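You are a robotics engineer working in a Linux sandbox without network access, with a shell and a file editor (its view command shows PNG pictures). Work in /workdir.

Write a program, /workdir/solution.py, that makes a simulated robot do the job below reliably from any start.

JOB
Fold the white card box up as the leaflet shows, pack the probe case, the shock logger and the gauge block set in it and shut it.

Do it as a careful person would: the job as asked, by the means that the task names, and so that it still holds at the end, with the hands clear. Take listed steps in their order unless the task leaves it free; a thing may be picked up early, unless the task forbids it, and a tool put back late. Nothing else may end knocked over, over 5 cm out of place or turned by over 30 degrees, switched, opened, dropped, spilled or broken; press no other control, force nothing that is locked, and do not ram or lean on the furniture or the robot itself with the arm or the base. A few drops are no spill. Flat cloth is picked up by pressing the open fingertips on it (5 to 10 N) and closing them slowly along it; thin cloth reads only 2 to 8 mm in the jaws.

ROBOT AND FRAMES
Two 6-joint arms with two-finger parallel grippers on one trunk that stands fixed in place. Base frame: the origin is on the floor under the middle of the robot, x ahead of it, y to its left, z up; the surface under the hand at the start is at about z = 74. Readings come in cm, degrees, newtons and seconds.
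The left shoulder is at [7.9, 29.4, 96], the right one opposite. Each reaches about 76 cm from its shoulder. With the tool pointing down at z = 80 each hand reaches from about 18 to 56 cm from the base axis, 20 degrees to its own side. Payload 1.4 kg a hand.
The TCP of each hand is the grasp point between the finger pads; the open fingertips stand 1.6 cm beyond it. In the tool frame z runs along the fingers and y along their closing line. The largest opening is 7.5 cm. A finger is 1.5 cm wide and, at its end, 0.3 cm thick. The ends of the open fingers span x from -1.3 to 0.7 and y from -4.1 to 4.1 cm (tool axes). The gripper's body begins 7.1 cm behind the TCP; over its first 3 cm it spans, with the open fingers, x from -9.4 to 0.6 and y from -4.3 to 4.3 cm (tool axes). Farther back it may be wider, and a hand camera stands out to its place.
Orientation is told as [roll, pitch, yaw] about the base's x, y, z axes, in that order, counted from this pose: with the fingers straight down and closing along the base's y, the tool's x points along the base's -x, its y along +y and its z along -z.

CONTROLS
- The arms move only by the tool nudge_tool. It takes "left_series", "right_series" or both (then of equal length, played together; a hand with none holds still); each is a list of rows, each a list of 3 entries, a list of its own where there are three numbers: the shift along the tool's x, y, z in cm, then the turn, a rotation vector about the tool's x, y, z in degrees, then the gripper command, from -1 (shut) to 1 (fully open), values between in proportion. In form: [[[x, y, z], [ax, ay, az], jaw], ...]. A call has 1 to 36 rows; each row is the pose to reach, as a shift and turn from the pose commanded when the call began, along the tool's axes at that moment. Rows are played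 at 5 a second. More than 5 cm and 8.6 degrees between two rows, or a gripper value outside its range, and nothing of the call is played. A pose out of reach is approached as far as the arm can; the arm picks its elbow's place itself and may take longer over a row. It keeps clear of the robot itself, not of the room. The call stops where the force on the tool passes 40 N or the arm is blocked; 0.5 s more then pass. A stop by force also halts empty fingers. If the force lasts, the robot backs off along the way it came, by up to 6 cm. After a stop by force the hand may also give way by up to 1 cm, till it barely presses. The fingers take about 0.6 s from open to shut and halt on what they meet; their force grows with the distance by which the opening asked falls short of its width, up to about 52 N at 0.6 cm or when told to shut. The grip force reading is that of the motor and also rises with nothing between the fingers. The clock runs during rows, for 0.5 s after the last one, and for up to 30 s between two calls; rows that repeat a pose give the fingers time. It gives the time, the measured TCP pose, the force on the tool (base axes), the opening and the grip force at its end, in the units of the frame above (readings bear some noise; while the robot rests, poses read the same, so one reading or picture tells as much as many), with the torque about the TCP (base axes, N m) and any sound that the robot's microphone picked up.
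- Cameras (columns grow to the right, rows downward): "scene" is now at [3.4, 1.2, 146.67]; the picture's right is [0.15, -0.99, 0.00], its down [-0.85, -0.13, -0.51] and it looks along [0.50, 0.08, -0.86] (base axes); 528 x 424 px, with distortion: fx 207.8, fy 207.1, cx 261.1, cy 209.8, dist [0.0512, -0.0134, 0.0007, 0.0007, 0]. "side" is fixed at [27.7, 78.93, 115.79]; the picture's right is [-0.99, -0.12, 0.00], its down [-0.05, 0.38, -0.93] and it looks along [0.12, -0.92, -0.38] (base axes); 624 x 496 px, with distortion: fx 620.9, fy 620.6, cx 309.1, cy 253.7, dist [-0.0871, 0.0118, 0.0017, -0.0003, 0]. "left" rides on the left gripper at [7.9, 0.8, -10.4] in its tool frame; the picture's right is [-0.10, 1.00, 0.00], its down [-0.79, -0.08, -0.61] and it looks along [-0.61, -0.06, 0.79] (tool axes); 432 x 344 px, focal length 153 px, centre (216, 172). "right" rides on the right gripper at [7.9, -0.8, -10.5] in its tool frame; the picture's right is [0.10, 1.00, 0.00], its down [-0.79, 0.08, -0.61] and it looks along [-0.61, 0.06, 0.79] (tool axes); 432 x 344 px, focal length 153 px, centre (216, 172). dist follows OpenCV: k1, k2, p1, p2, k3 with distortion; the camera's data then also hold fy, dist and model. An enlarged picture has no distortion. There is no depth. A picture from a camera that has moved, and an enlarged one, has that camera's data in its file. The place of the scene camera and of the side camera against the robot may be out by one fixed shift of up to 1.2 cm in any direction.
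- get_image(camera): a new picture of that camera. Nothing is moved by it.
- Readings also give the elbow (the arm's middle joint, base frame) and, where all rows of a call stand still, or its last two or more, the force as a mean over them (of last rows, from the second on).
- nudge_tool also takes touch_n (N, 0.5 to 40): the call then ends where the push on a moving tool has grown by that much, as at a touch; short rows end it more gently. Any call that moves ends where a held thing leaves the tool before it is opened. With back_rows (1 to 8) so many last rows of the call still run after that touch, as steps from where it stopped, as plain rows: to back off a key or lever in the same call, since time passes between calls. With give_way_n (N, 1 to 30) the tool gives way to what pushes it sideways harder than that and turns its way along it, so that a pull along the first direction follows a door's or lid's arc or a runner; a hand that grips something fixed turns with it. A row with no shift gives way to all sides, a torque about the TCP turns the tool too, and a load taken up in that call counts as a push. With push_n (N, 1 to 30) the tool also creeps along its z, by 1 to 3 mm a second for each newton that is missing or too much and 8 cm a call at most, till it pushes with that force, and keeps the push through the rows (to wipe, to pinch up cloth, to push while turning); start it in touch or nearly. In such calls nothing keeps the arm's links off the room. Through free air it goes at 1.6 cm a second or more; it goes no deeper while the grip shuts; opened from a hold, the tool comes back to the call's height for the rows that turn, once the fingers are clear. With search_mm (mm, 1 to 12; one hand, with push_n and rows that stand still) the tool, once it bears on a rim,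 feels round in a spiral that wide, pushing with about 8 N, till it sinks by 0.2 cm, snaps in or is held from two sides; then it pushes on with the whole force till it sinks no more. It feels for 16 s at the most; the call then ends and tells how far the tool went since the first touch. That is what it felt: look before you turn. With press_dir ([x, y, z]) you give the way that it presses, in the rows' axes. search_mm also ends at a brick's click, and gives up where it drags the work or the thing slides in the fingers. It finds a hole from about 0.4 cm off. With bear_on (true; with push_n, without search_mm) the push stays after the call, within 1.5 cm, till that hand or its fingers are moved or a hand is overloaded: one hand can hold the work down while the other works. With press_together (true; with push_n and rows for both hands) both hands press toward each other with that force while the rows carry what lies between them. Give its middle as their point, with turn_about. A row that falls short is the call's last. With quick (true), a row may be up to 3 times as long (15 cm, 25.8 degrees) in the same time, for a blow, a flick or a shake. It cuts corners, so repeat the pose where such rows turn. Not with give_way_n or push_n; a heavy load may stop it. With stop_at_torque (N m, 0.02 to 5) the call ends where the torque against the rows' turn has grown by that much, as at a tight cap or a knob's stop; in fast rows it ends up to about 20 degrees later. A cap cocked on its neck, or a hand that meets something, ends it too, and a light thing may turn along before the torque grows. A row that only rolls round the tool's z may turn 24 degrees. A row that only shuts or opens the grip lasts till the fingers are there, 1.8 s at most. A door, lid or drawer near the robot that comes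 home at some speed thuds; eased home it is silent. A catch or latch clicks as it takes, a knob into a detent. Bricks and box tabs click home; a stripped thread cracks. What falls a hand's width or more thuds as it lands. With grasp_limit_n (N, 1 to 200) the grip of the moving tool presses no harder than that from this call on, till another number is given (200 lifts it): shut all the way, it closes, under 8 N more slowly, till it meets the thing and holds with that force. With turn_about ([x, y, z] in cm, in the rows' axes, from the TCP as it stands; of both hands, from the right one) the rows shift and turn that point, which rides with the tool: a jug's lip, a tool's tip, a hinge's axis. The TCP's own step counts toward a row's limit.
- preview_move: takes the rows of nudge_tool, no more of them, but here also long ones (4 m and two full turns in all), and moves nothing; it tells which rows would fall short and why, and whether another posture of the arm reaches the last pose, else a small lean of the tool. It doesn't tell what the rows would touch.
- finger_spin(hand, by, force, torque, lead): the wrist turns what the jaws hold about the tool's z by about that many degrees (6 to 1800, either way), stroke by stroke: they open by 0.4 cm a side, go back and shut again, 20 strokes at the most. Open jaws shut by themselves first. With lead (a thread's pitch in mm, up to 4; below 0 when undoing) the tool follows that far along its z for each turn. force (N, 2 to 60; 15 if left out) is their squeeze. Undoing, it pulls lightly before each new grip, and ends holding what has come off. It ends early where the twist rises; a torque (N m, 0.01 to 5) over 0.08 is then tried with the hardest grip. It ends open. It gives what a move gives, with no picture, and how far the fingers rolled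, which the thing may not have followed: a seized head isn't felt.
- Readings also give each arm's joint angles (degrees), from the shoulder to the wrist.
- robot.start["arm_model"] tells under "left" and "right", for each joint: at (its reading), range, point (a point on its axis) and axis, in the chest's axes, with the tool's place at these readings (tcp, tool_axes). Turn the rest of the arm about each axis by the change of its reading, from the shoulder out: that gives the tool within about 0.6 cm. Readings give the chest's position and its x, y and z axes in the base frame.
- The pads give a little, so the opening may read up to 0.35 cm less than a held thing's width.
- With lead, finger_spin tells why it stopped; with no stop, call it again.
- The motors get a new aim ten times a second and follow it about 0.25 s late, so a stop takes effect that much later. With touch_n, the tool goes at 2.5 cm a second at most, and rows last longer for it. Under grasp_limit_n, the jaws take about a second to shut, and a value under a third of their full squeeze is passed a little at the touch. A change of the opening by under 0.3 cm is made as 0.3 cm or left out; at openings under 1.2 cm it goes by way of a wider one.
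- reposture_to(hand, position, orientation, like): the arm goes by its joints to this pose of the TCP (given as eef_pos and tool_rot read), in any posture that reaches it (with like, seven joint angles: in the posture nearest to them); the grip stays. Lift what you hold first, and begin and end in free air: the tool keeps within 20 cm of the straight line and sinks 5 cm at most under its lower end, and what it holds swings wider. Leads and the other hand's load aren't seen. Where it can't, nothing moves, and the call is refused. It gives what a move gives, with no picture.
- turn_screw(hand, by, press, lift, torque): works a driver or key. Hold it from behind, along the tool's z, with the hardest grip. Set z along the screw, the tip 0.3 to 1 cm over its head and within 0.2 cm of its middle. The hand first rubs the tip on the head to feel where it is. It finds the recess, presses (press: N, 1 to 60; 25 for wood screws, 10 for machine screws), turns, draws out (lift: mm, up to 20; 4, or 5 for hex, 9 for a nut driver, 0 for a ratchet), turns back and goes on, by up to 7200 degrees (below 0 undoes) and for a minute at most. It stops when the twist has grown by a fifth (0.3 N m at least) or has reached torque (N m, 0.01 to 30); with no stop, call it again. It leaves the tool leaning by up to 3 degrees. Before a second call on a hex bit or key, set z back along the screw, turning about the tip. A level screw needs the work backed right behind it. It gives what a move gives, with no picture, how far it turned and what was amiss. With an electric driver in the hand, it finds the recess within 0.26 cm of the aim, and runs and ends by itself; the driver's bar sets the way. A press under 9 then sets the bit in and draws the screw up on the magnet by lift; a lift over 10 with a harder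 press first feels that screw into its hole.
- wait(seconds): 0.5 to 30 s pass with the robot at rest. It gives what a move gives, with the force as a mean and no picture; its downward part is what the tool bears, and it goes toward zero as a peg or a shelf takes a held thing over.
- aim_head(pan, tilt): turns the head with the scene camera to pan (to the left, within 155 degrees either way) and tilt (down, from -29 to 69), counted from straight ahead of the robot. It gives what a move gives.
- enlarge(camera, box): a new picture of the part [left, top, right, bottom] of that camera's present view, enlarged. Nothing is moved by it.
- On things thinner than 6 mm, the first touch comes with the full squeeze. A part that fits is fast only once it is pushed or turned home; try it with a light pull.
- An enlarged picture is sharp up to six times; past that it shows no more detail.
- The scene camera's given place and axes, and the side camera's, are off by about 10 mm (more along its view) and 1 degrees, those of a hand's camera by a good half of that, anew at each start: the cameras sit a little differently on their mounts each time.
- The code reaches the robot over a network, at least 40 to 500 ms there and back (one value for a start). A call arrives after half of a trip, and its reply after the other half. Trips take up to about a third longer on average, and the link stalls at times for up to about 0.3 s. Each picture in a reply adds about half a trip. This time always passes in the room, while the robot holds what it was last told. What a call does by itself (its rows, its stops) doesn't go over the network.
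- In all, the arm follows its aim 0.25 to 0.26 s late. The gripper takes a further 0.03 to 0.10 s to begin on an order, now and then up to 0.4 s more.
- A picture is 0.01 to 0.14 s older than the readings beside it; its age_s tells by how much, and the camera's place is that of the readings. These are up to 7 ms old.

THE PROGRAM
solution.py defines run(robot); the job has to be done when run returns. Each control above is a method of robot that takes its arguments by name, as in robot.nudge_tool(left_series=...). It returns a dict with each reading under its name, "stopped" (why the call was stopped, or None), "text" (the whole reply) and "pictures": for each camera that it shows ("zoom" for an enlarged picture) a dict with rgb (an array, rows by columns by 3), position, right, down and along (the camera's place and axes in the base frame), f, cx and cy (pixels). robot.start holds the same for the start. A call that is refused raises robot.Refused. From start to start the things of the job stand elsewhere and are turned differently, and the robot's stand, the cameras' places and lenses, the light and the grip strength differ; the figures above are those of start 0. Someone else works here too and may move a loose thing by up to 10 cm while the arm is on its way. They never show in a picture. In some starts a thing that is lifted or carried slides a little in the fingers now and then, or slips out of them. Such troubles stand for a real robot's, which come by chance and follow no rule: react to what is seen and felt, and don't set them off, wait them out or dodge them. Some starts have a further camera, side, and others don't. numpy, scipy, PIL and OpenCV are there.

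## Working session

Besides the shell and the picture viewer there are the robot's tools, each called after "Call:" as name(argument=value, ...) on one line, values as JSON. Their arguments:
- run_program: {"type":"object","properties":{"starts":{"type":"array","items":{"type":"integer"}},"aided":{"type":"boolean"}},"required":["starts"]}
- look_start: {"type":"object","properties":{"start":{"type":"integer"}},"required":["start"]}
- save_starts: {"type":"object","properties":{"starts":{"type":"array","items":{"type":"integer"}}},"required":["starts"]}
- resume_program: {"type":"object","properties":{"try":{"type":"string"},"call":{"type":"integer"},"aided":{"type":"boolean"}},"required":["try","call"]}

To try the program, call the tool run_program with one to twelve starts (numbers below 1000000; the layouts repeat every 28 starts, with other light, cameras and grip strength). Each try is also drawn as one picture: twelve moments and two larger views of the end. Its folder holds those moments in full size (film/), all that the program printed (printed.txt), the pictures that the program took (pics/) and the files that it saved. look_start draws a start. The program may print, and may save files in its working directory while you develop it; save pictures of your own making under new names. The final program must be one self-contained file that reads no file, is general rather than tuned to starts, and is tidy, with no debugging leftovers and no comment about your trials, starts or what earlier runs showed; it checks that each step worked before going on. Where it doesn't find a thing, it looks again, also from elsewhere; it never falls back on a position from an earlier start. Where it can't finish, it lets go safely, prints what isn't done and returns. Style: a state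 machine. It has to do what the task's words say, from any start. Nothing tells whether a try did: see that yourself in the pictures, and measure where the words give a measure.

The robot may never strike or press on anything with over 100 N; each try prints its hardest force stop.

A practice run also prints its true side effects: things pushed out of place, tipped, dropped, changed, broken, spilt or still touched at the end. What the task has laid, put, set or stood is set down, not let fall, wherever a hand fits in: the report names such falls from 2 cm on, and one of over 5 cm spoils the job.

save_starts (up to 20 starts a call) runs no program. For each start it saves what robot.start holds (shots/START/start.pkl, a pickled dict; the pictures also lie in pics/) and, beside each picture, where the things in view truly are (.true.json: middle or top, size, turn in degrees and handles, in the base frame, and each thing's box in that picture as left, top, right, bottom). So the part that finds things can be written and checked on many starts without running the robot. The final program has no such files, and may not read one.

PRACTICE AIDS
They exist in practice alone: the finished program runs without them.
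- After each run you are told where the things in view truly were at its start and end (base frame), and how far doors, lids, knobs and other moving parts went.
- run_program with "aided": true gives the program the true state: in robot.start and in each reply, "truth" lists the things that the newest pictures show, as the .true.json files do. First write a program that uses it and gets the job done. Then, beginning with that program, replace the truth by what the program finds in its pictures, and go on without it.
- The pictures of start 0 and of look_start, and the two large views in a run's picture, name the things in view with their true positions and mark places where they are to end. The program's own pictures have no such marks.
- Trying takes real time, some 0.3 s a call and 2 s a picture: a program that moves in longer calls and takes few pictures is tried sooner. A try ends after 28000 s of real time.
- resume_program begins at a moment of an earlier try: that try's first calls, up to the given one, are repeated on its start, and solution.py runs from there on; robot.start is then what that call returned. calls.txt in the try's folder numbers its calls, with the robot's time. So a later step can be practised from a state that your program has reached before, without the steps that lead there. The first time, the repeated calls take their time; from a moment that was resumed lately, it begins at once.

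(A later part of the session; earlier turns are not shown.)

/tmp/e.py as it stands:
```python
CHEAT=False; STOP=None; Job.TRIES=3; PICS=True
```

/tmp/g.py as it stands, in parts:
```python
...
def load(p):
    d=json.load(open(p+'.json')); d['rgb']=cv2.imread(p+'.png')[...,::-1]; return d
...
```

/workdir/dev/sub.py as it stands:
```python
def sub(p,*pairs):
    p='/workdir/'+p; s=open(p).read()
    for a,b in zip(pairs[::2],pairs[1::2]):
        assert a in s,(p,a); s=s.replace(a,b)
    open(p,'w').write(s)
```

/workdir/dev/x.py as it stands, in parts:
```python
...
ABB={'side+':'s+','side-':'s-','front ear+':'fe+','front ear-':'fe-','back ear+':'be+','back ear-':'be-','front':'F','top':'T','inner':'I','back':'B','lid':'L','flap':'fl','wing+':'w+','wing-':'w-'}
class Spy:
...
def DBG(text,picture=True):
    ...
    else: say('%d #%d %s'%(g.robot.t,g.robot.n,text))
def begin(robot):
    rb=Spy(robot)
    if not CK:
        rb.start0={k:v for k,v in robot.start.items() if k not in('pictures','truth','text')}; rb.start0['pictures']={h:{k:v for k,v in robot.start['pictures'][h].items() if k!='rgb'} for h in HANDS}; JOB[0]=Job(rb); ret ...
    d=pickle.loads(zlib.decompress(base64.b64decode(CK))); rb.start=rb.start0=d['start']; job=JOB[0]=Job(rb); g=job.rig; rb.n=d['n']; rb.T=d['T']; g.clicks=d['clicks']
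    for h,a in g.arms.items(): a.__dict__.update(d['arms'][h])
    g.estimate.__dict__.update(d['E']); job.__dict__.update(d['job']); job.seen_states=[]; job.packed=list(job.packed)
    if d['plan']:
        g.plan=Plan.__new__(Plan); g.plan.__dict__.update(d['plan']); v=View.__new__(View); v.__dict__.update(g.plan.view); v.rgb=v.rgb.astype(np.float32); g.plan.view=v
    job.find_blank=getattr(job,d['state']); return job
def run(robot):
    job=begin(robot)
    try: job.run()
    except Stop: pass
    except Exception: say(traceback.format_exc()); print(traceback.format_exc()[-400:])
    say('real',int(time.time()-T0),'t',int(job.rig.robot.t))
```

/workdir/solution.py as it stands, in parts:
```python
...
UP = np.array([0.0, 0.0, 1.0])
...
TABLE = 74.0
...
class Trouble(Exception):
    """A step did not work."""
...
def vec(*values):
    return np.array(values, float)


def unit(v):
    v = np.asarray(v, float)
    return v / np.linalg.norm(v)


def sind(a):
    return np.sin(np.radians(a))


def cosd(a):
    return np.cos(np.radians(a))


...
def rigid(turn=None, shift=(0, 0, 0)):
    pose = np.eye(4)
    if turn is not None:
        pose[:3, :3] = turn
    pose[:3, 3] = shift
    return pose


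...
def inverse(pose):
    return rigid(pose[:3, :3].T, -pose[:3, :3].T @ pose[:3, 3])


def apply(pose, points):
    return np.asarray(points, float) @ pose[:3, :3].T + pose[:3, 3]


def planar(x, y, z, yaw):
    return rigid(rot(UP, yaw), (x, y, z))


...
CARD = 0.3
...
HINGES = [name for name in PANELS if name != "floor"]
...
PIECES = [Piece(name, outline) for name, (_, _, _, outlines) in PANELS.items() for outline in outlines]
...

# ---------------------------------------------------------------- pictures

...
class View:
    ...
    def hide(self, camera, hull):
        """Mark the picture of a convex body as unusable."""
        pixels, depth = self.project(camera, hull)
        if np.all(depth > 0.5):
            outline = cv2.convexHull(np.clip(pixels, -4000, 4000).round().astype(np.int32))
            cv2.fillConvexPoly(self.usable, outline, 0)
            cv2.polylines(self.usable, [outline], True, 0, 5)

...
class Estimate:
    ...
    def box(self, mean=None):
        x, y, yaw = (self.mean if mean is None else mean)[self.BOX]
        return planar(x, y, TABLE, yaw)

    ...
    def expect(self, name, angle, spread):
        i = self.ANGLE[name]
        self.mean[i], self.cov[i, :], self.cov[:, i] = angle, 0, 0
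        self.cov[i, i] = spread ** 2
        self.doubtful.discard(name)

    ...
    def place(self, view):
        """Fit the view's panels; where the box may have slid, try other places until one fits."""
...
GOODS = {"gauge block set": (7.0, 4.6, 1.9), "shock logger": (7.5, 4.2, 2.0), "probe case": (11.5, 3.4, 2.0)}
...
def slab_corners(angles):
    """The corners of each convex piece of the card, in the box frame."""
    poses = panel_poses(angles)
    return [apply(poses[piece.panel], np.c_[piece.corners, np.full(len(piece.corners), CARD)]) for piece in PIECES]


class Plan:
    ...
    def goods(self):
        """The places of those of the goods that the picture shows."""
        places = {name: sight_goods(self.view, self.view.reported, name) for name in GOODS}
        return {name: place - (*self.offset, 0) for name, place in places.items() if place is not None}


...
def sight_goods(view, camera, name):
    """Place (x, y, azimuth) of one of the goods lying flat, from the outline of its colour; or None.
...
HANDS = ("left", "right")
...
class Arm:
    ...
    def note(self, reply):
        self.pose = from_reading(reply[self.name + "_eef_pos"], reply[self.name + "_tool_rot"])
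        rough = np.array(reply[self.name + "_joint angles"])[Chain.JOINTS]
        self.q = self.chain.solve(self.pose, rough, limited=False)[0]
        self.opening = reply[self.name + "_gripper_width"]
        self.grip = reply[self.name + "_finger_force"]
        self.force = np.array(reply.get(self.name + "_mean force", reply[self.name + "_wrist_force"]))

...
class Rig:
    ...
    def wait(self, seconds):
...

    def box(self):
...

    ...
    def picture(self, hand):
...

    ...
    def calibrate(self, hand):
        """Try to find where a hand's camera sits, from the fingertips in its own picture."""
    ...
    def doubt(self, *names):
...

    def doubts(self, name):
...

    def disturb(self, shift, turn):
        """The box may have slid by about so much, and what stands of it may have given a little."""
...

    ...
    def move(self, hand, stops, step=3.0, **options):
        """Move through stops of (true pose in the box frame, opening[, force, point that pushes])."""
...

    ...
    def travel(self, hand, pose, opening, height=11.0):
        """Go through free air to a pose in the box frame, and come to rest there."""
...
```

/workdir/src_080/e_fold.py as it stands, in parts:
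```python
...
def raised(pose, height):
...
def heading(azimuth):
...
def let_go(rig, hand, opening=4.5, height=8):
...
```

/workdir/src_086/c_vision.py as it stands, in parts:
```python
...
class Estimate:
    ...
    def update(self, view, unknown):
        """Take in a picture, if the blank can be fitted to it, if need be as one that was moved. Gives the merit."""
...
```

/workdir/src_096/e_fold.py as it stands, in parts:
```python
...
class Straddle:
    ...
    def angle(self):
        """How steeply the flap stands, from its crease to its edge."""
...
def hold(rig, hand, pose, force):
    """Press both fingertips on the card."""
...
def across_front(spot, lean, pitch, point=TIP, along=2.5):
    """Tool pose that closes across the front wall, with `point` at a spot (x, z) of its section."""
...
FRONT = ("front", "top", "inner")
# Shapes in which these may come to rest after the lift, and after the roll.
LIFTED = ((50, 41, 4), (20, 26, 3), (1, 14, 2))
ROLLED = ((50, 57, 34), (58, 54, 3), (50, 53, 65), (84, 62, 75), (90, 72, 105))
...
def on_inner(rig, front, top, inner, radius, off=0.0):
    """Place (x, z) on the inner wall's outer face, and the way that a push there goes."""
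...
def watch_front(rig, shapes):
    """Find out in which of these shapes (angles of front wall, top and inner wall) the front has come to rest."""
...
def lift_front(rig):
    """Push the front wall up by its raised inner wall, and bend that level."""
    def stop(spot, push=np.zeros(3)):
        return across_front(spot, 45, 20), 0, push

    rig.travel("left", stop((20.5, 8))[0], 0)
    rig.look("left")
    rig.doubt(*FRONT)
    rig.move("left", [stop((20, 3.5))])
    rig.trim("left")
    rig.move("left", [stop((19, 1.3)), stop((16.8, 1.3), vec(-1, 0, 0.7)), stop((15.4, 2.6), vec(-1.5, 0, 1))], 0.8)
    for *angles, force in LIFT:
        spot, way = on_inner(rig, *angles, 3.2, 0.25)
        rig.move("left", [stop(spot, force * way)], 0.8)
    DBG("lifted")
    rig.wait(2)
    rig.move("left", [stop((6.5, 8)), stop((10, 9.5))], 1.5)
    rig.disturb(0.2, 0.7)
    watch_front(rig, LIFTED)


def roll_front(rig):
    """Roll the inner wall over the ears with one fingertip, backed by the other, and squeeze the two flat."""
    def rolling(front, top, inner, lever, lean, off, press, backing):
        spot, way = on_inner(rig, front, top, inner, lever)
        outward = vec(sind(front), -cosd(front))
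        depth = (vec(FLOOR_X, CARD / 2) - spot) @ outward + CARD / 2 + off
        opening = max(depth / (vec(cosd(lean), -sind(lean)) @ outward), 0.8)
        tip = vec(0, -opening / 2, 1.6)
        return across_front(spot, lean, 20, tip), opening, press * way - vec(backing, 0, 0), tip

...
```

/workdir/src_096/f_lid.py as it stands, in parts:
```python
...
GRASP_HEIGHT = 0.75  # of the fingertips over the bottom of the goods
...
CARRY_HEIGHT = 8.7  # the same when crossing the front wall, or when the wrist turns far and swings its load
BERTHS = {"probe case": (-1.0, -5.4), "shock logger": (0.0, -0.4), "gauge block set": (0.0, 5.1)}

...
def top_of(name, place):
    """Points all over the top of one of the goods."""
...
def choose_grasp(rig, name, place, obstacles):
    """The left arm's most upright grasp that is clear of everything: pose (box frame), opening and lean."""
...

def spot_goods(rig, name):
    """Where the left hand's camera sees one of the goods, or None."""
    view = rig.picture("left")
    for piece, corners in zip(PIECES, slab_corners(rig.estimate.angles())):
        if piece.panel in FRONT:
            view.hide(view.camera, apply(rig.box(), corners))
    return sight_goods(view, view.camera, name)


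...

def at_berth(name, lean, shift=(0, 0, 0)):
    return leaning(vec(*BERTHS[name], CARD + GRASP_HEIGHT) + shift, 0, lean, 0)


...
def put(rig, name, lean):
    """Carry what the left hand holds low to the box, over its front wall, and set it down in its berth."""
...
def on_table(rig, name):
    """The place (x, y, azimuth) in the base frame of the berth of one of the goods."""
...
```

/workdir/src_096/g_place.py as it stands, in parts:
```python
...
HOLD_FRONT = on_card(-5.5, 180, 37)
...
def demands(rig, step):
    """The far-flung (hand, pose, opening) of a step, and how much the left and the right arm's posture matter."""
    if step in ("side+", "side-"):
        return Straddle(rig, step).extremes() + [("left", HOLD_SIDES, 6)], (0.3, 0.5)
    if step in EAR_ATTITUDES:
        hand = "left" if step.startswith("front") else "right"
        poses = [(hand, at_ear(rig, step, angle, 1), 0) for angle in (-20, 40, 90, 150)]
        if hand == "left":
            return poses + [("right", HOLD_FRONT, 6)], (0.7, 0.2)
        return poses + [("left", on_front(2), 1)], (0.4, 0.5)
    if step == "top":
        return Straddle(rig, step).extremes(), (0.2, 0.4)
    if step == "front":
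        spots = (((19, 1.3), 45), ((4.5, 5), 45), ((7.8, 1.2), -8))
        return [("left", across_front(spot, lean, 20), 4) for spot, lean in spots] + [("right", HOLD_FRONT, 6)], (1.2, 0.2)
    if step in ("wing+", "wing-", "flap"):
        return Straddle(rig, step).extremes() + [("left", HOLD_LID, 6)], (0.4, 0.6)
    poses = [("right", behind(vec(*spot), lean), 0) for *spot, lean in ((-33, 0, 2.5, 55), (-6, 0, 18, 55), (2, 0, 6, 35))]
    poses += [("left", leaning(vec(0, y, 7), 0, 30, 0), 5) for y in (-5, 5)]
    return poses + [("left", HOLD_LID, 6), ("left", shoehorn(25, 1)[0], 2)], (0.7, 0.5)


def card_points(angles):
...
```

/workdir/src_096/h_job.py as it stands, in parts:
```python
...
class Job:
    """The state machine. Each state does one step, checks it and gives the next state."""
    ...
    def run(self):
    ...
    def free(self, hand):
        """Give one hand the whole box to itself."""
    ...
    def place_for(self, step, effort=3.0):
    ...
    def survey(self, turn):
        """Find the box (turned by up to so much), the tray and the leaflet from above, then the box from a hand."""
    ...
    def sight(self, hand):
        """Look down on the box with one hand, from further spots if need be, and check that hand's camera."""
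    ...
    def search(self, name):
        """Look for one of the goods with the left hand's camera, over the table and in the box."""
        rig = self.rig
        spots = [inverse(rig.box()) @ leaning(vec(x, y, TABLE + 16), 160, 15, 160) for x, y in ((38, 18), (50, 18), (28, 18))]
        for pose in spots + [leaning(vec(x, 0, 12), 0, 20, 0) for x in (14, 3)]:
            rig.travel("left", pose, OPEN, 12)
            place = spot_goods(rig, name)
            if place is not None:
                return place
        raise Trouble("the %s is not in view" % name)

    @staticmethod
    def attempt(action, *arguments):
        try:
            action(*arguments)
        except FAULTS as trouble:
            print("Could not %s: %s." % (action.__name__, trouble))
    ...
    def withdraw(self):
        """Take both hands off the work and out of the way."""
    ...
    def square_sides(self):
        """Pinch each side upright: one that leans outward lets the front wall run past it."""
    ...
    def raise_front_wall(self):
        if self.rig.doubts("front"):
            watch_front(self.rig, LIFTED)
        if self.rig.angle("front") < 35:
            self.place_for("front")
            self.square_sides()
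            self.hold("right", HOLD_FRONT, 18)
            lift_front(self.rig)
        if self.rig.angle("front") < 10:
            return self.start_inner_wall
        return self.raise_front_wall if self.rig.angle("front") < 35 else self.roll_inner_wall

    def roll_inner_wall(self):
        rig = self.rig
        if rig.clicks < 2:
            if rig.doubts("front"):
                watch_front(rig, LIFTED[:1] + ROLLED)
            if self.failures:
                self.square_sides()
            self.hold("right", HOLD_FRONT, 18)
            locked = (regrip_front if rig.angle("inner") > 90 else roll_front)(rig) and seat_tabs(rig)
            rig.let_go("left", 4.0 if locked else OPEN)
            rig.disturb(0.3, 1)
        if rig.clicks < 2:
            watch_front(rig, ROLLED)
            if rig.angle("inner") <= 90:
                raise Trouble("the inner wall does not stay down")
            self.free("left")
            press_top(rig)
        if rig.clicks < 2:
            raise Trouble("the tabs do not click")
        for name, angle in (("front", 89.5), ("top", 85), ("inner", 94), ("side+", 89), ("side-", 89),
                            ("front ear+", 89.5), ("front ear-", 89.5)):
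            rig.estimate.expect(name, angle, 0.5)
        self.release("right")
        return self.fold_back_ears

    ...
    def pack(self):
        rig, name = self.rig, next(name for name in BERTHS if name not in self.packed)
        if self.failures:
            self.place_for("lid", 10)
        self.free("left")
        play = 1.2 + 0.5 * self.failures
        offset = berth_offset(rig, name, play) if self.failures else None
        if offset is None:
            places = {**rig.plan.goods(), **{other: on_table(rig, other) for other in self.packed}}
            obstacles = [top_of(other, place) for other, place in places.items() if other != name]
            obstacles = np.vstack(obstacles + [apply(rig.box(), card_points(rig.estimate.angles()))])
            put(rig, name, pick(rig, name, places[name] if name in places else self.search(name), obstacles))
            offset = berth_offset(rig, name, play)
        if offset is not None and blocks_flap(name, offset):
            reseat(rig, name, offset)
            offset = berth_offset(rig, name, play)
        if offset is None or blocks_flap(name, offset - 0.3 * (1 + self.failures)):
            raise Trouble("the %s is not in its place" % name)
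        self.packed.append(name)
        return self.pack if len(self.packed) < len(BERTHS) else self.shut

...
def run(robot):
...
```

View /tmp/a.png

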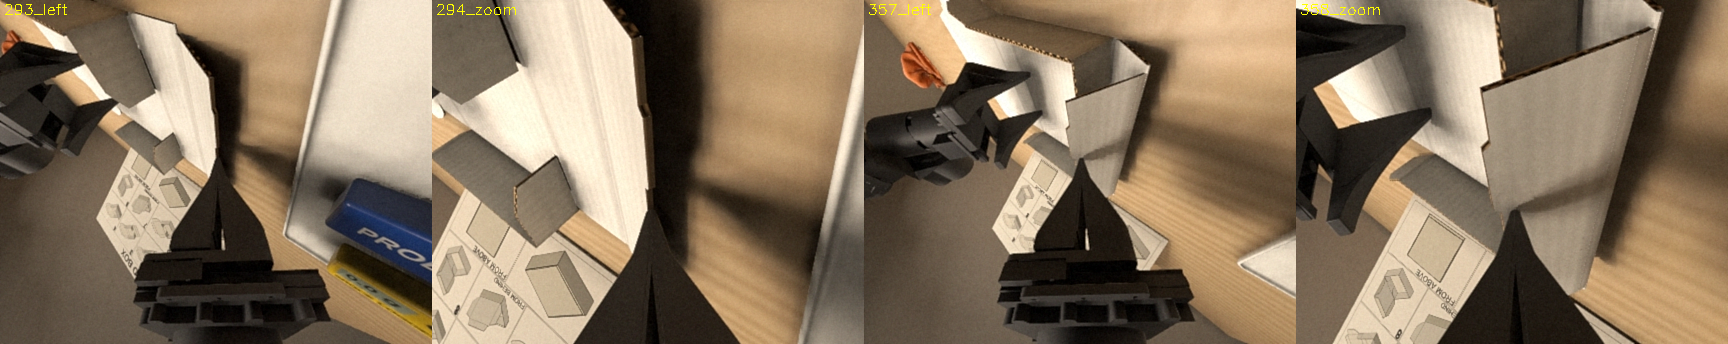

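```bash
cd /workdir
cat > /tmp/p.py <<'EOF'
exec(open('/workdir/dev/sub.py').read())
sub('src/e_fold.py',
'LIFTED = ((50, 41, 4), (20, 26, 3), (1, 14, 2))',
'LIFTED = ((50, 41, 4), (20, 26, 3), (1, 14, 2), (25, 58, 3), (5, 48, 2), (7, 80, 0))',
'''    rig.move("left", [stop((19, 1.3)), stop((16.8, 1.3), vec(-1, 0, 0.7)), stop((15.4, 2.6), vec(-1.5, 0, 1))], 0.8)
''','''    rig.move("left", [stop((19, 0.9)), stop((16.8, 0.9), vec(-1, 0, 0.7)), stop((15.4, 2.6), vec(-1.5, 0, 1))], 0.8)
''',
'''def roll_front(rig):
''','''def carry_front(rig):
    """Pinch an inner wall that stands too steeply to be pushed, and carry the front wall up by it."""
    def pinching(front, slope, clear=0.0):
        spot = on_inner(rig, front, slope - front, 0, 3.0 + clear, -CARD / 2)[0]
        return across_front(spot, 90 - slope, 20)

    front, slope = rig.angle("front"), sum(map(rig.angle, FRONT))
    rig.travel("left", pinching(front, slope, 4), 3.5, 10)
    rig.doubt(*FRONT)
    rig.move("left", [(pinching(front, slope), 3.5)] * 2 + [(pinching(front, slope), 0)] * 3, 1.0, grasp_limit_n=30)
    rig.move("left", [(pinching(*angles), 0, 3 * vec(-sind(angles[0]), 0, cosd(angles[0])))
                      for angles in np.linspace((front, slope), (75, 95), 6)[1:]], 0.8)
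    DBG("carried")
    rig.wait(2)
    rig.move("left", [(pinching(55, 85), 0), (pinching(42, 75), 0)] + [(pinching(42, 75), 4)] * 3
             + [(pinching(42, 75, 4), 4)], 1.0)
    rig.disturb(0.3, 1)


def roll_front(rig):
''')
sub('src/g_place.py','(((19, 1.3), 45)','(((19, 0.9), 45)')
sub('src/h_job.py',
'''        if self.rig.doubts("front"):
            watch_front(self.rig, LIFTED)
        if self.rig.angle("front") < 35:
            self.place_for("front")
            self.square_sides()
            self.hold("right", HOLD_FRONT, 18)
            lift_front(self.rig)
        if self.rig.angle("front") < 10:
            return self.start_inner_wall
        return self.raise_front_wall if self.rig.angle("front") < 35 else self.roll_inner_wall
''','''        rig = self.rig
        if rig.doubts("front"):
            watch_front(rig, LIFTED)
        if rig.angle("front") < 35:
            self.place_for("front")
            self.square_sides()
            self.hold("right", HOLD_FRONT, 18)
            if rig.angle("top") + rig.angle("inner") > 33:
                carry_front(rig)
            lift_front(rig)
        if sum(map(rig.angle, FRONT)) < 19:
            return self.start_inner_wall
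        return self.raise_front_wall if rig.angle("front") < 35 else self.roll_inner_wall
''',
'''                watch_front(rig, LIFTED[:1] + ROLLED)
            if self.failures:
''','''                watch_front(rig, LIFTED + ROLLED)
            if rig.angle("front") < 30:
                return self.raise_front_wall
            if self.failures:
''',
'''            watch_front(rig, ROLLED)
            if rig.angle("inner") <= 90:
''','''            watch_front(rig, ROLLED + LIFTED[3:])
            if rig.angle("inner") <= 90:
''',
'''            place = spot_goods(rig, name)
            if place is not None:
                return place
''','''            places = spot_goods(rig, [name])
            if places:
                return places
''',
'''            places = {**rig.plan.goods(), **{other: on_table(rig, other) for other in self.packed}}
            obstacles = [top_of(other, place) for other, place in places.items() if other != name]
            obstacles = np.vstack(obstacles + [apply(rig.box(), card_points(rig.estimate.angles()))])
            put(rig, name, pick(rig, name, places[name] if name in places else self.search(name), obstacles))
''','''            places = rig.plan.goods()
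            if name not in places:
                places.update(self.search(name))
            put(rig, name, pick(rig, name, places, self.packed))
''')
s=open('/workdir/src/f_lid.py').read()
a=s.index('def spot_goods'); b=s.index('def at_berth')
s=s[:a]+'''def spot_goods(rig, names):
    """The places of those of these goods that the left hand's camera sees."""
    view = rig.picture("left")
    for piece, corners in zip(PIECES, slab_corners(rig.estimate.angles())):
        if piece.panel in FRONT:
            view.hide(view.camera, apply(rig.box(), corners))
    places = {name: sight_goods(view, view.camera, name) for name in names}
    return {name: place for name, place in places.items() if place is not None}


def obstacles_to(rig, name, places):
    """Points (base frame) of the box and of the other goods."""
    tops = [top_of(other, place) for other, place in places.items() if other != name]
    return np.vstack(tops + [apply(rig.box(), card_points(rig.estimate.angles()))])


def way_out(name, place, obstacles):
    """The shift (base frame) that one of the goods needs to leave room for a finger on both sides; or None."""
    along, across, up = apply(inverse(planar(place[0], place[1], TABLE, place[2])), obstacles).T
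    beside = across[(np.abs(along) < 1.8) & (up > 1) & (up < 6)]
    left, right = (np.min(side * beside[side * beside > 0], initial=20) - GOODS[name][1] / 2 for side in (1, -1))
    if min(left, right) > FINGER_ROOM or abs(left - right) < 1.5:
        return None
    return np.sign(left - right) * min(3.3 - min(left, right), abs(left - right) / 2) * heading(place[2] + 90)


def draw_aside(rig, name, grasp, shift):
    """Press the shut fingertips on one of the goods and slide it."""
    top, shift = raised(grasp, GOODS[name][2] - GRASP_HEIGHT), shift @ rig.box()[:3, :3]
    rig.travel("left", raised(top, 2), 0, 8)
    rig.move("left", [(top, 0)] + [(top, 0, -5 * UP)] * 3 + [(rigid(None, shift) @ top, 0, 3 * unit(shift) - 5 * UP)] * 2, 0.5)
    DBG("drawn aside")
    rig.let_go("left", height=3)


def pick(rig, name, places, packed):
    """Take one of the goods, which all lay at about these places. Gives the lean of the hand along it."""
    places, draws = {**places, **{other: on_table(rig, other) for other in packed}}, 0
    for height in (7, 3, 3, 3, 3, 3):
        pose, opening, lean = choose_grasp(rig, name, places[name], obstacles_to(rig, name, places))
        rig.travel("left", raised(pose, height), opening, 8)
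        seen = spot_goods(rig, [other for other in GOODS if other not in packed])
        if name not in seen:
            raise Trouble("the %s is not where it was" % name)
        settled = height < 7 and np.linalg.norm((seen[name] - places[name])[:2]) < 1
        places.update(seen)
        obstacles = obstacles_to(rig, name, places)
        pose, opening, lean = choose_grasp(rig, name, places[name], obstacles)
        shift = way_out(name, places[name], obstacles) if draws < 2 else None
        if shift is not None:
            draw_aside(rig, name, pose, shift)
            places[name], draws = places[name] + shift, draws + 1
        elif settled:
            break
    else:
        raise Trouble("the %s does not lie still" % name)
    rig.travel("left", raised(pose, 2.5), opening, 8)
    rig.move("left", [(pose, opening)] * 2 + [(pose, 0)] * 3, 1.5, grasp_limit_n=40)
    if rig.arms["left"].opening < 1.4:
        raise Trouble("the %s is not in the grip" % name)
    return lean


'''+s[b:]
s=s.replace('''BERTHS = {"probe case": (-1.0, -5.4), "shock logger": (0.0, -0.4), "gauge block set": (0.0, 5.1)}''','''FINGER_ROOM = 2.2  # least gap beside one of the goods for a finger to go into
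BERTHS = {"probe case": (-1.0, -5.1), "shock logger": (0.0, -0.1), "gauge block set": (0.0, 5.3)}''')
open('/workdir/src/f_lid.py','w').write(s)
EOF
python3 /tmp/p.py && cat > dev/re.py <<'EOF'
# usage: re.py start state "python setup code on job,g" -> solution.py that begins afresh on a resumed clean run
import sys,pickle,base64,zlib,subprocess
s=pickle.load(open('/workdir/shots/%s/start.pkl'%sys.argv[1],'rb'))
s0={k:v for k,v in s.items() if k not in('pictures','truth','text')}
s0['pictures']={h:{k:v for k,v in s['pictures'][h].items() if k!='rgb'} for h in ('left','right')}
subprocess.run(['/workdir/dev/build.sh'])
open('/workdir/solution.py','a').write('''
S0=%r
def begin(robot):
    rb=Spy(robot); now=rb.start; rb.start=rb.start0=pickle.loads(zlib.decompress(base64.b64decode(S0))); job=JOB[0]=Job(rb); g=job.rig
    for a in g.arms.values(): a.note(now); a.command,a.asked,a.seen_at=a.pose,a.opening,a.q
    def setup(box,**A):
        g.estimate.mean[:3]=job.last_seen=vec(*box)
        for n in HINGES: g.estimate.expect(n,A.get(ABB[n].replace('+','p').replace('-','m'),0),1.5)
    def first():
        job.withdraw(); g.estimate.slack=vec(1,1,2)
        for h in HANDS: g.calibrate(h)
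        job.survey(30); job.free('left'); job.sight('left'); job.free('right'); job.sight('right')
        %s
        return job.%s
    first.__name__='find_blank'; job.find_blank=first
    %s
    return job
'''%(base64.b64encode(zlib.compress(pickle.dumps(s0))).decode(),sys.argv[4] if len(sys.argv)>4 else 'pass',sys.argv[2],sys.argv[3]))
EOF
echo "CHEAT=False; STOP='shut'; PICS=True" > /tmp/e.py
python3 dev/re.py 134 pack "setup((42,-10.6,90),sp=89,sm=89,fep=90,fem=90,bep=90,bem=90,F=89.5,T=83,I=96,B=43,L=6,fl=69,wp=96,wm=92); g.clicks=2" && python3 -m py_compile solution.py
```

```text
Traceback (most recent call last):
  File "/workdir/dev/re.py", line 2, in <module>
    import sys,pickle,base64,zlib,subprocess
  File "/workdir/dev/re.py", line 2, in <module>
    import sys,pickle,base64,zlib,subprocess
AttributeError: module 're' has no attribute 'compile' (consider renaming '/workdir/dev/re.py' since it has the same name as the standard library module named 're' and prevents importing that standard library module)
```

Call:
resume_program(try="098_start134", call=468, aided=true)

```text
start 134: the program crashed; ended at 1100 s after 0 calls; force stops 0; side effects: none; picture: runs/102_start134/film.png
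truly, at the start (base frame, cm): white card box middle [38.8, -15.6, 74.1], turned 148.0 degrees; probe case middle [39.3, 13.1, 75.4], turned 96.0 degrees; white card box inside top [38.7, -15.7, 74.3], turned 148.0 degrees; shock logger middle [47.0, 14.3, 75.4], turned 103.0 degrees; gauge block set middle [31.7, 11.9, 75.3], turned 101.0 degrees; goods tray middle [39.3, 13.1, 74.5], turned 99.0 degrees; white card box right front ear middle [34.7, -0.3, 74.1], turned to -0.0 degrees (shut 90.0, open 0.0); white card box right side middle [29.0, -9.4, 74.1], turned to 0.0 degrees (shut 90.0, open 0.0); white card box right back ear middle [23.4, -18.4, 74.1], turned to 0.0 degrees (shut 90.0, open 0.0); white card box inner wall middle [47.4, -1.9, 74.1], turned to 0.0 degrees (shut 90.0, open 0.0); white card box wall top middle [45.9, -4.2, 74.1], turned to -0.0 degrees (shut 90.0, open 0.0); white card box back wall middle [33.2, -24.6, 74.1], turned to -0.0 degrees (shut 90.0, open 0.0); white card box front wall middle [44.4, -6.6, 74.1], turned to -0.0 degrees (shut 90.0, open 0.0); white card box right lid wing middle [18.6, -27.8, 74.1], turned to 0.0 degrees (shut 90.0, open 0.0); white card box lid middle [27.8, -33.1, 74.1], turned to 0.0 degrees (shut 90.0, open 0.0); white card box left back ear middle [43.0, -30.7, 74.1], turned to 0.0 degrees (shut 90.0, open 0.0)
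truly, at the end (base frame, cm): white card box middle [42.0, -10.6, 74.1], turned 180.0 degrees; probe case middle [44.9, 15.4, 75.4], turned 97.0 degrees; white card box inside top [42.0, -10.8, 74.3], turned 180.0 degrees; shock logger middle [49.0, 13.9, 75.4], turned 97.0 degrees; gauge block set middle [31.7, 11.9, 75.3], turned 101.0 degrees; white card box lid flap middle [41.9, -31.5, 90.8], turned to 69.3 degrees (shut 90.0, open 0.0); white card box right lid wing middle [33.4, -26.2, 84.7], turned to 96.3 degrees (shut 90.0, open 0.0); white card box lid middle [41.9, -27.4, 83.3], turned to 6.2 degrees (shut 90.0, open 0.0)
truly, parts that move: white card box right front ear turns from 90 (shut) to 0 (open) degrees: -0 at the start, -29.6 to 153.2 on the way, 89.6 at the end; white card box right side turns from 90 (shut) to 0 (open) degrees: 0 at the start, 0 to 148.8 on the way, 88.9 at the end; white card box right back ear turns from 90 (shut) to 0 (open) degrees: 0 at the start, -30.2 to 152.6 on the way, 90.8 at the end; white card box inner wall turns from 90 (shut) to 0 (open) degrees: 0 at the start, -1.3 to 110.9 on the way, 98 at the end; white card box wall top turns from 90 (shut) to 0 (open) degrees: -0 at the start, -0.3 to 97.6 on the way, 81.1 at the end; white card box back wall turns from 90 (shut) to 0 (open) degrees: -0 at the start, -0.5 to 90.5 on the way, 42.8 at the end; white card box front wall turns from 90 (shut) to 0 (open) degrees: -0 at the start, -0.2 to 90.6 on the way, 89.5 at the end; white card box right lid wing turns from 90 (shut) to 0 (open) degrees: 0 at the start, 0 to 162.8 on the way, 96.3 at the end
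Traceback (most recent call last):
  File "solution.py", line 2235, in run
    Job(robot).run()
    ~~~^^^^^^^
  File "solution.py", line 1938, in __init__
    self.rig = Rig(robot)
               ~~~^^^^^^^
  File "solution.py", line 882, in __init__
    self.arms = {hand: Arm(hand, robot.start) for hand in HANDS}
                       ~~~^^^^^^^^^^^^^^^^^^^
  File "solution.py", line 857, in __init__
    self.mount, self.mount_shift = inverse(self.pose) @ camera_pose(start["pictures"][name]), np.zeros(3)
                                                                    ~~~~~~~~~~~~~~~~~^^^^^^
KeyError: 'left'
```

```bash
cd /workdir && R=$(ls -d runs/* | sort | tail -1); echo $R; cut -c1-175 $R/log.txt | grep -v "lag \[" | sed 's/|.*//; s/array//g' | head -70
```

```text
runs/102_start134cut: runs/102_start134/log.txt: No such file or directory
```

```bash
cd /workdir && mv dev/re.py dev/afresh.py && rm -f dev/__pycache__/re.*; python3 dev/afresh.py 134 pack "setup((42,-10.6,90),sp=89,sm=89,fep=90,fem=90,bep=90,bem=90,F=89.5,T=83,I=96,B=43,L=6,fl=69,wp=96,wm=92); g.clicks=2" && python3 -m py_compile solution.py && tail -5 solution.py | cut -c1-150
```

```text
        pass
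        return job.pack
    first.__name__='find_blank'; job.find_blank=first
    setup((42,-10.6,90),sp=89,sm=89,fep=90,fem=90,bep=90,bem=90,F=89.5,T=83,I=96,B=43,L=6,fl=69,wp=96,wm=92); g.clicks=2
    return job
```

Call:
resume_program(try="098_start134", call=468, aided=true)

```text
start 134: the program ran to its end; ended at 1100 s after 0 calls; force stops 0; side effects: none; picture: runs/103_start134/film.png
truly, at the start (base frame, cm): white card box middle [38.8, -15.6, 74.1], turned 148.0 degrees; probe case middle [39.3, 13.1, 75.4], turned 96.0 degrees; white card box inside top [38.7, -15.7, 74.3], turned 148.0 degrees; shock logger middle [47.0, 14.3, 75.4], turned 103.0 degrees; gauge block set middle [31.7, 11.9, 75.3], turned 101.0 degrees; goods tray middle [39.3, 13.1, 74.5], turned 99.0 degrees; white card box right front ear middle [34.7, -0.3, 74.1], turned to -0.0 degrees (shut 90.0, open 0.0); white card box right side middle [29.0, -9.4, 74.1], turned to 0.0 degrees (shut 90.0, open 0.0); white card box right back ear middle [23.4, -18.4, 74.1], turned to 0.0 degrees (shut 90.0, open 0.0); white card box inner wall middle [47.4, -1.9, 74.1], turned to 0.0 degrees (shut 90.0, open 0.0); white card box wall top middle [45.9, -4.2, 74.1], turned to -0.0 degrees (shut 90.0, open 0.0); white card box back wall middle [33.2, -24.6, 74.1], turned to -0.0 degrees (shut 90.0, open 0.0); white card box front wall middle [44.4, -6.6, 74.1], turned to -0.0 degrees (shut 90.0, open 0.0); white card box right lid wing middle [18.6, -27.8, 74.1], turned to 0.0 degrees (shut 90.0, open 0.0); white card box lid middle [27.8, -33.1, 74.1], turned to 0.0 degrees (shut 90.0, open 0.0); white card box left back ear middle [43.0, -30.7, 74.1], turned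 to 0.0 degrees (shut 90.0, open 0.0)
truly, at the end (base frame, cm): white card box middle [42.0, -10.6, 74.1], turned 180.0 degrees; probe case middle [44.9, 15.4, 75.4], turned 97.0 degrees; white card box inside top [42.0, -10.8, 74.3], turned 180.0 degrees; shock logger middle [49.0, 13.9, 75.4], turned 97.0 degrees; gauge block set middle [31.7, 11.9, 75.3], turned 101.0 degrees; white card box lid flap middle [41.9, -31.5, 90.8], turned to 69.3 degrees (shut 90.0, open 0.0); white card box right lid wing middle [33.4, -26.2, 84.7], turned to 96.3 degrees (shut 90.0, open 0.0); white card box lid middle [41.9, -27.4, 83.3], turned to 6.2 degrees (shut 90.0, open 0.0)
truly, parts that move: white card box right front ear turns from 90 (shut) to 0 (open) degrees: -0 at the start, -0 to -0 on the way, -0 at the end; white card box right side turns from 90 (shut) to 0 (open) degrees: 0 at the start, 0 to 0 on the way, 0 at the end; white card box right back ear turns from 90 (shut) to 0 (open) degrees: 0 at the start, 0 to 0 on the way, 0 at the end; white card box inner wall turns from 90 (shut) to 0 (open) degrees: 0 at the start, 0 to 0 on the way, 0 at the end; white card box wall top turns from 90 (shut) to 0 (open) degrees: -0 at the start, -0 to -0 on the way, -0 at the end; white card box back wall turns from 90 (shut) to 0 (open) degrees: -0 at the start, -0 to -0 on the way, -0 at the end; white card box front wall turns from 90 (shut) to 0 (open) degrees: -0 at the start, -0 to -0 on the way, -0 at the end; white card box right lid wing turns from 90 (shut) to 0 (open) degrees: 0 at the start, 0 to 96.3 on the way, 96.3 at the end
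                      ~~~~^^^^^^^^^^
  File "solution.py", line 2382, in save
    open('ck_%s.b64'%tag,'wb').write(base64.b64encode(zlib.compress(pickle.dumps(d)))); say('== checkpoint',tag,'call',g.robot.n,'t',int(g.robot.t),'real',int(time.time()-T0))
                                                                    ~~~~~~~~~~~~^^^
AttributeError: Can't get local object 'begin.<locals>.first'
```

```bash
cd /workdir && R=$(ls -d runs/* | sort | tail -1); echo $R; cut -c1-175 $R/log.txt | grep -v "lag \[" | sed 's/|.*//; s/array//g; s/ F=.*//' | head -70
```

```text
runs/103_start134
Traceback (most recent call last):
  File "solution.py", line 2406, in run
    try: job.run()
         ~~~~~~~^^
  File "solution.py", line 2016, in run
    DBG(state.__name__, False)
    ~~~^^^^^^^^^^^^^^^^^^^^^^^
  File "solution.py", line 2386, in DBG
    if text not in job.__dict__.setdefault('seen_states',[]): job.seen_states.append(text); save(job,text)
                                                                                            ~~~~^^^^^^^^^^
  File "solution.py", line 2382, in save
    open('ck_%s.b64'%tag,'wb').write(base64.b64encode(zlib.compress(pickle.dumps(d)))); say('== checkpoint',tag,'call',g.robot.n,'t',int(g.robot.t),'real',int(time.time()-T0))
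                                                                    ~~~~~~~~~~~~^^^
AttributeError: Can't get local object 'begin.<locals>.first'

real 1 t 1100
```

```bash
cd /workdir && sed -i "s/^S0=%r/def save(job,tag): say('==',tag)\nS0=%r/" dev/afresh.py && python3 dev/afresh.py 134 pack "setup((42,-10.6,90),sp=89,sm=89,fep=90,fem=90,bep=90,bem=90,F=89.5,T=83,I=96,B=43,L=6,fl=69,wp=96,wm=92); g.clicks=2" && python3 -m py_compile solution.py && grep -c "^def save" solution.py
```

```text
2
```

Call:
resume_program(try="098_start134", call=468, aided=true)

```text
start 134: the program ran to its end; ended at 1155 s after 40 calls; force stops 0; side effects: goods tray tipped; goods tray on the floor; cal probe on the floor; cal blocks on the floor; goods tray was pushed out of place; picture: runs/104_start134/film.png
truly, at the start (base frame, cm): white card box middle [38.8, -15.6, 74.1], turned 148.0 degrees; probe case middle [39.3, 13.1, 75.4], turned 96.0 degrees; white card box inside top [38.7, -15.7, 74.3], turned 148.0 degrees; shock logger middle [47.0, 14.3, 75.4], turned 103.0 degrees; gauge block set middle [31.7, 11.9, 75.3], turned 101.0 degrees; goods tray middle [39.3, 13.1, 74.5], turned 99.0 degrees; white card box right front ear middle [34.7, -0.3, 74.1], turned to -0.0 degrees (shut 90.0, open 0.0); white card box right side middle [29.0, -9.4, 74.1], turned to 0.0 degrees (shut 90.0, open 0.0); white card box right back ear middle [23.4, -18.4, 74.1], turned to 0.0 degrees (shut 90.0, open 0.0); white card box inner wall middle [47.4, -1.9, 74.1], turned to 0.0 degrees (shut 90.0, open 0.0); white card box wall top middle [45.9, -4.2, 74.1], turned to -0.0 degrees (shut 90.0, open 0.0); white card box back wall middle [33.2, -24.6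, 74.1], turned to -0.0 degrees (shut 90.0, open 0.0); white card box front wall middle [44.4, -6.6, 74.1], turned to -0.0 degrees (shut 90.0, open 0.0); white card box right lid wing middle [18.6, -27.8, 74.1], turned to 0.0 degrees (shut 90.0, open 0.0); white card box lid middle [27.8, -33.1, 74.1], turned to 0.0 degrees (shut 90.0, open 0.0); white card box left back ear middle [43.0, -30.7, 74.1], turned to 0.0 degrees (shut 90.0, open 0.0)
truly, at the end (base frame, cm): white card box middle [46.6, 17.3, 74.1], turned -166.0 degrees; probe case middle [35.2, 25.4, 1.0], turned -27.0 degrees; white card box inside top [46.7, 17.1, 74.3], turned -166.0 degrees; shock logger middle [45.6, 40.2, 1.0], turned -94.0 degrees; gauge block set middle [13.3, 39.5, 0.9], turned 85.0 degrees; white card box wall top middle [44.7, 24.9, 79.1], turned to 81.1 degrees (shut 90.0, open 0.0); white card box front wall middle [44.7, 25.2, 76.6], turned to 89.5 degrees (shut 90.0, open 0.0); white card box inner wall middle [44.8, 24.5, 76.7], turned to 98.0 degrees (shut 90.0, open 0.0); white card box right side middle [37.7, 15.1, 76.6], turned to 88.9 degrees (shut 90.0, open 0.0)
truly, parts that move: white card box right front ear turns from 90 (shut) to 0 (open) degrees: -0 at the start, -0 to -0 on the way, -0 at the end; white card box right side turns from 90 (shut) to 0 (open) degrees: 0 at the start, 0 to 88.9 on the way, 88.9 at the end; white card box right back ear turns from 90 (shut) to 0 (open) degrees: 0 at the start, 0 to 90.8 on the way, 90.7 at the end; white card box inner wall turns from 90 (shut) to 0 (open) degrees: 0 at the start, 0 to 98 on the way, 98 at the end; white card box wall top turns from 90 (shut) to 0 (open) degrees: -0 at the start, -0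 to 81.1 on the way, 81.1 at the end; white card box back wall turns from 90 (shut) to 0 (open) degrees: -0 at the start, -0 to 42.8 on the way, 31.3 at the end; white card box front wall turns from 90 (shut) to 0 (open) degrees: -0 at the start, -0 to 89.5 on the way, 89.5 at the end; white card box right lid wing turns from 90 (shut) to 0 (open) degrees: 0 at the start, 0 to 96.3 on the way, 96.2 at the end
Could not find blank: the box is not where it was.
Could not recover: the box is not in view.
Could not recover: the box is not in view.
Could not recover: the box is not in view.
Not done: find blank, and all steps after it.
```

```bash
cd /workdir && R=$(ls -d runs/* | sort | tail -1); echo $R; cut -c1-175 $R/log.txt | grep -v "lag \[" | sed 's/|.*//; s/array//g; s/ F=.*//' | head -60
```

```text
runs/104_start134
== find_blank
1101 #5 survey [42.4 -9.2 90. ] 0.82
1109 #10 look l m0.90 twice box 42.0 -10.6 y90 t0 (+1.5 +0.4 +0)
1112 #13 look l m0.90 box 42.0 -10.6 y90 t0 (+1.4 +0.4 +0)
1126 #19 look r m0.14 twice box 46.5 9.1 y105 t0 (-3.1 -19.3 -15)
1134 #24 look r m0.13 twice box 46.5 9.1 y105 t0 (-3.1 -19.3 -15)
   >> #25 heard: thud, thud, thud
1142 #29 look r m0.08 twice box 46.7 17.0 y104 t14 (-3.3 -27.2 -14)
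1142 #30 TROUBLE the box is not where it was: r [-19.2  10.   10.4] [-26.4   7.8  10.5] w7.5 g0 F[0 0 1] 
1150 #34 survey [48.8  0.4 87. ] 0.02
1152 #37 survey [48.   0.8 93. ] 0.02
1154 #40 survey [ 47.2   1.2 159. ] 0.12
real 50 t 1154
```

```bash
cd /workdir; cat dev/afresh.py; cat dev/build.sh; cat dev/final.sh; wc src/*
```

```text
# usage: re.py start state "python setup code on job,g" -> solution.py that begins afresh on a resumed clean run
import sys,pickle,base64,zlib,subprocess
s=pickle.load(open('/workdir/shots/%s/start.pkl'%sys.argv[1],'rb'))
s0={k:v for k,v in s.items() if k not in('pictures','truth','text')}
s0['pictures']={h:{k:v for k,v in s['pictures'][h].items() if k!='rgb'} for h in ('left','right')}
subprocess.run(['/workdir/dev/build.sh'])
open('/workdir/solution.py','a').write('''
def save(job,tag): say('==',tag)
S0=%r
def begin(robot):
    rb=Spy(robot); now=rb.start; rb.start=rb.start0=pickle.loads(zlib.decompress(base64.b64decode(S0))); job=JOB[0]=Job(rb); g=job.rig
    for a in g.arms.values(): a.note(now); a.command,a.asked,a.seen_at=a.pose,a.opening,a.q
    def setup(box,**A):
        g.estimate.mean[:3]=job.last_seen=vec(*box)
        for n in HINGES: g.estimate.expect(n,A.get(ABB[n].replace('+','p').replace('-','m'),0),1.5)
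    def first():
        job.withdraw(); g.estimate.slack=vec(1,1,2)
        for h in HANDS: g.calibrate(h)
        job.survey(30); job.free('left'); job.sight('left'); job.free('right'); job.sight('right')
        %s
        return job.%s
    first.__name__='find_blank'; job.find_blank=first
    %s
    return job
'''%(base64.b64encode(zlib.compress(pickle.dumps(s0))).decode(),sys.argv[4] if len(sys.argv)>4 else 'pass',sys.argv[2],sys.argv[3]))
#!/bin/bash
# usage: build.sh [run_dir_prefix tag]
cd /workdir
cat src/[a-x]_*.py dev/x.py /tmp/e.py > solution.py
if [ -n "$1" ]; then R=$(ls -d runs/$1* | head -1); echo "CK='$(cat $R/ck_$2.b64)'" >> solution.py; echo $R $(grep "== checkpoint $2 " $R/log.txt); else echo "CK=None" >> solution.py; fi
python3 -m py_compile solution.py
#!/bin/bash
cd /workdir
cat dev/head.txt src/[a-x]_*.py | grep -v '^\s*DBG(' > solution.py
python3 -m py_compile solution.py && echo compiled
grep -n "DBG" solution.py
python3 -m pyflakes solution.py 2>/dev/null
wc -l solution.py
   165    610   4982 src/a_geom.py
   150    869   6789 src/b_blank.py
   347   2119  17468 src/c_vision.py
   169   1081   9178 src/c_world.py
   343   1904  16883 src/d_rig.py
   359   2296  17285 src/e_fold.py
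   310   2063  15139 src/f_lid.py
   146   1023   7506 src/g_place.py
   323   1240  12556 src/h_job.py
  2312  13205 107786 total
```

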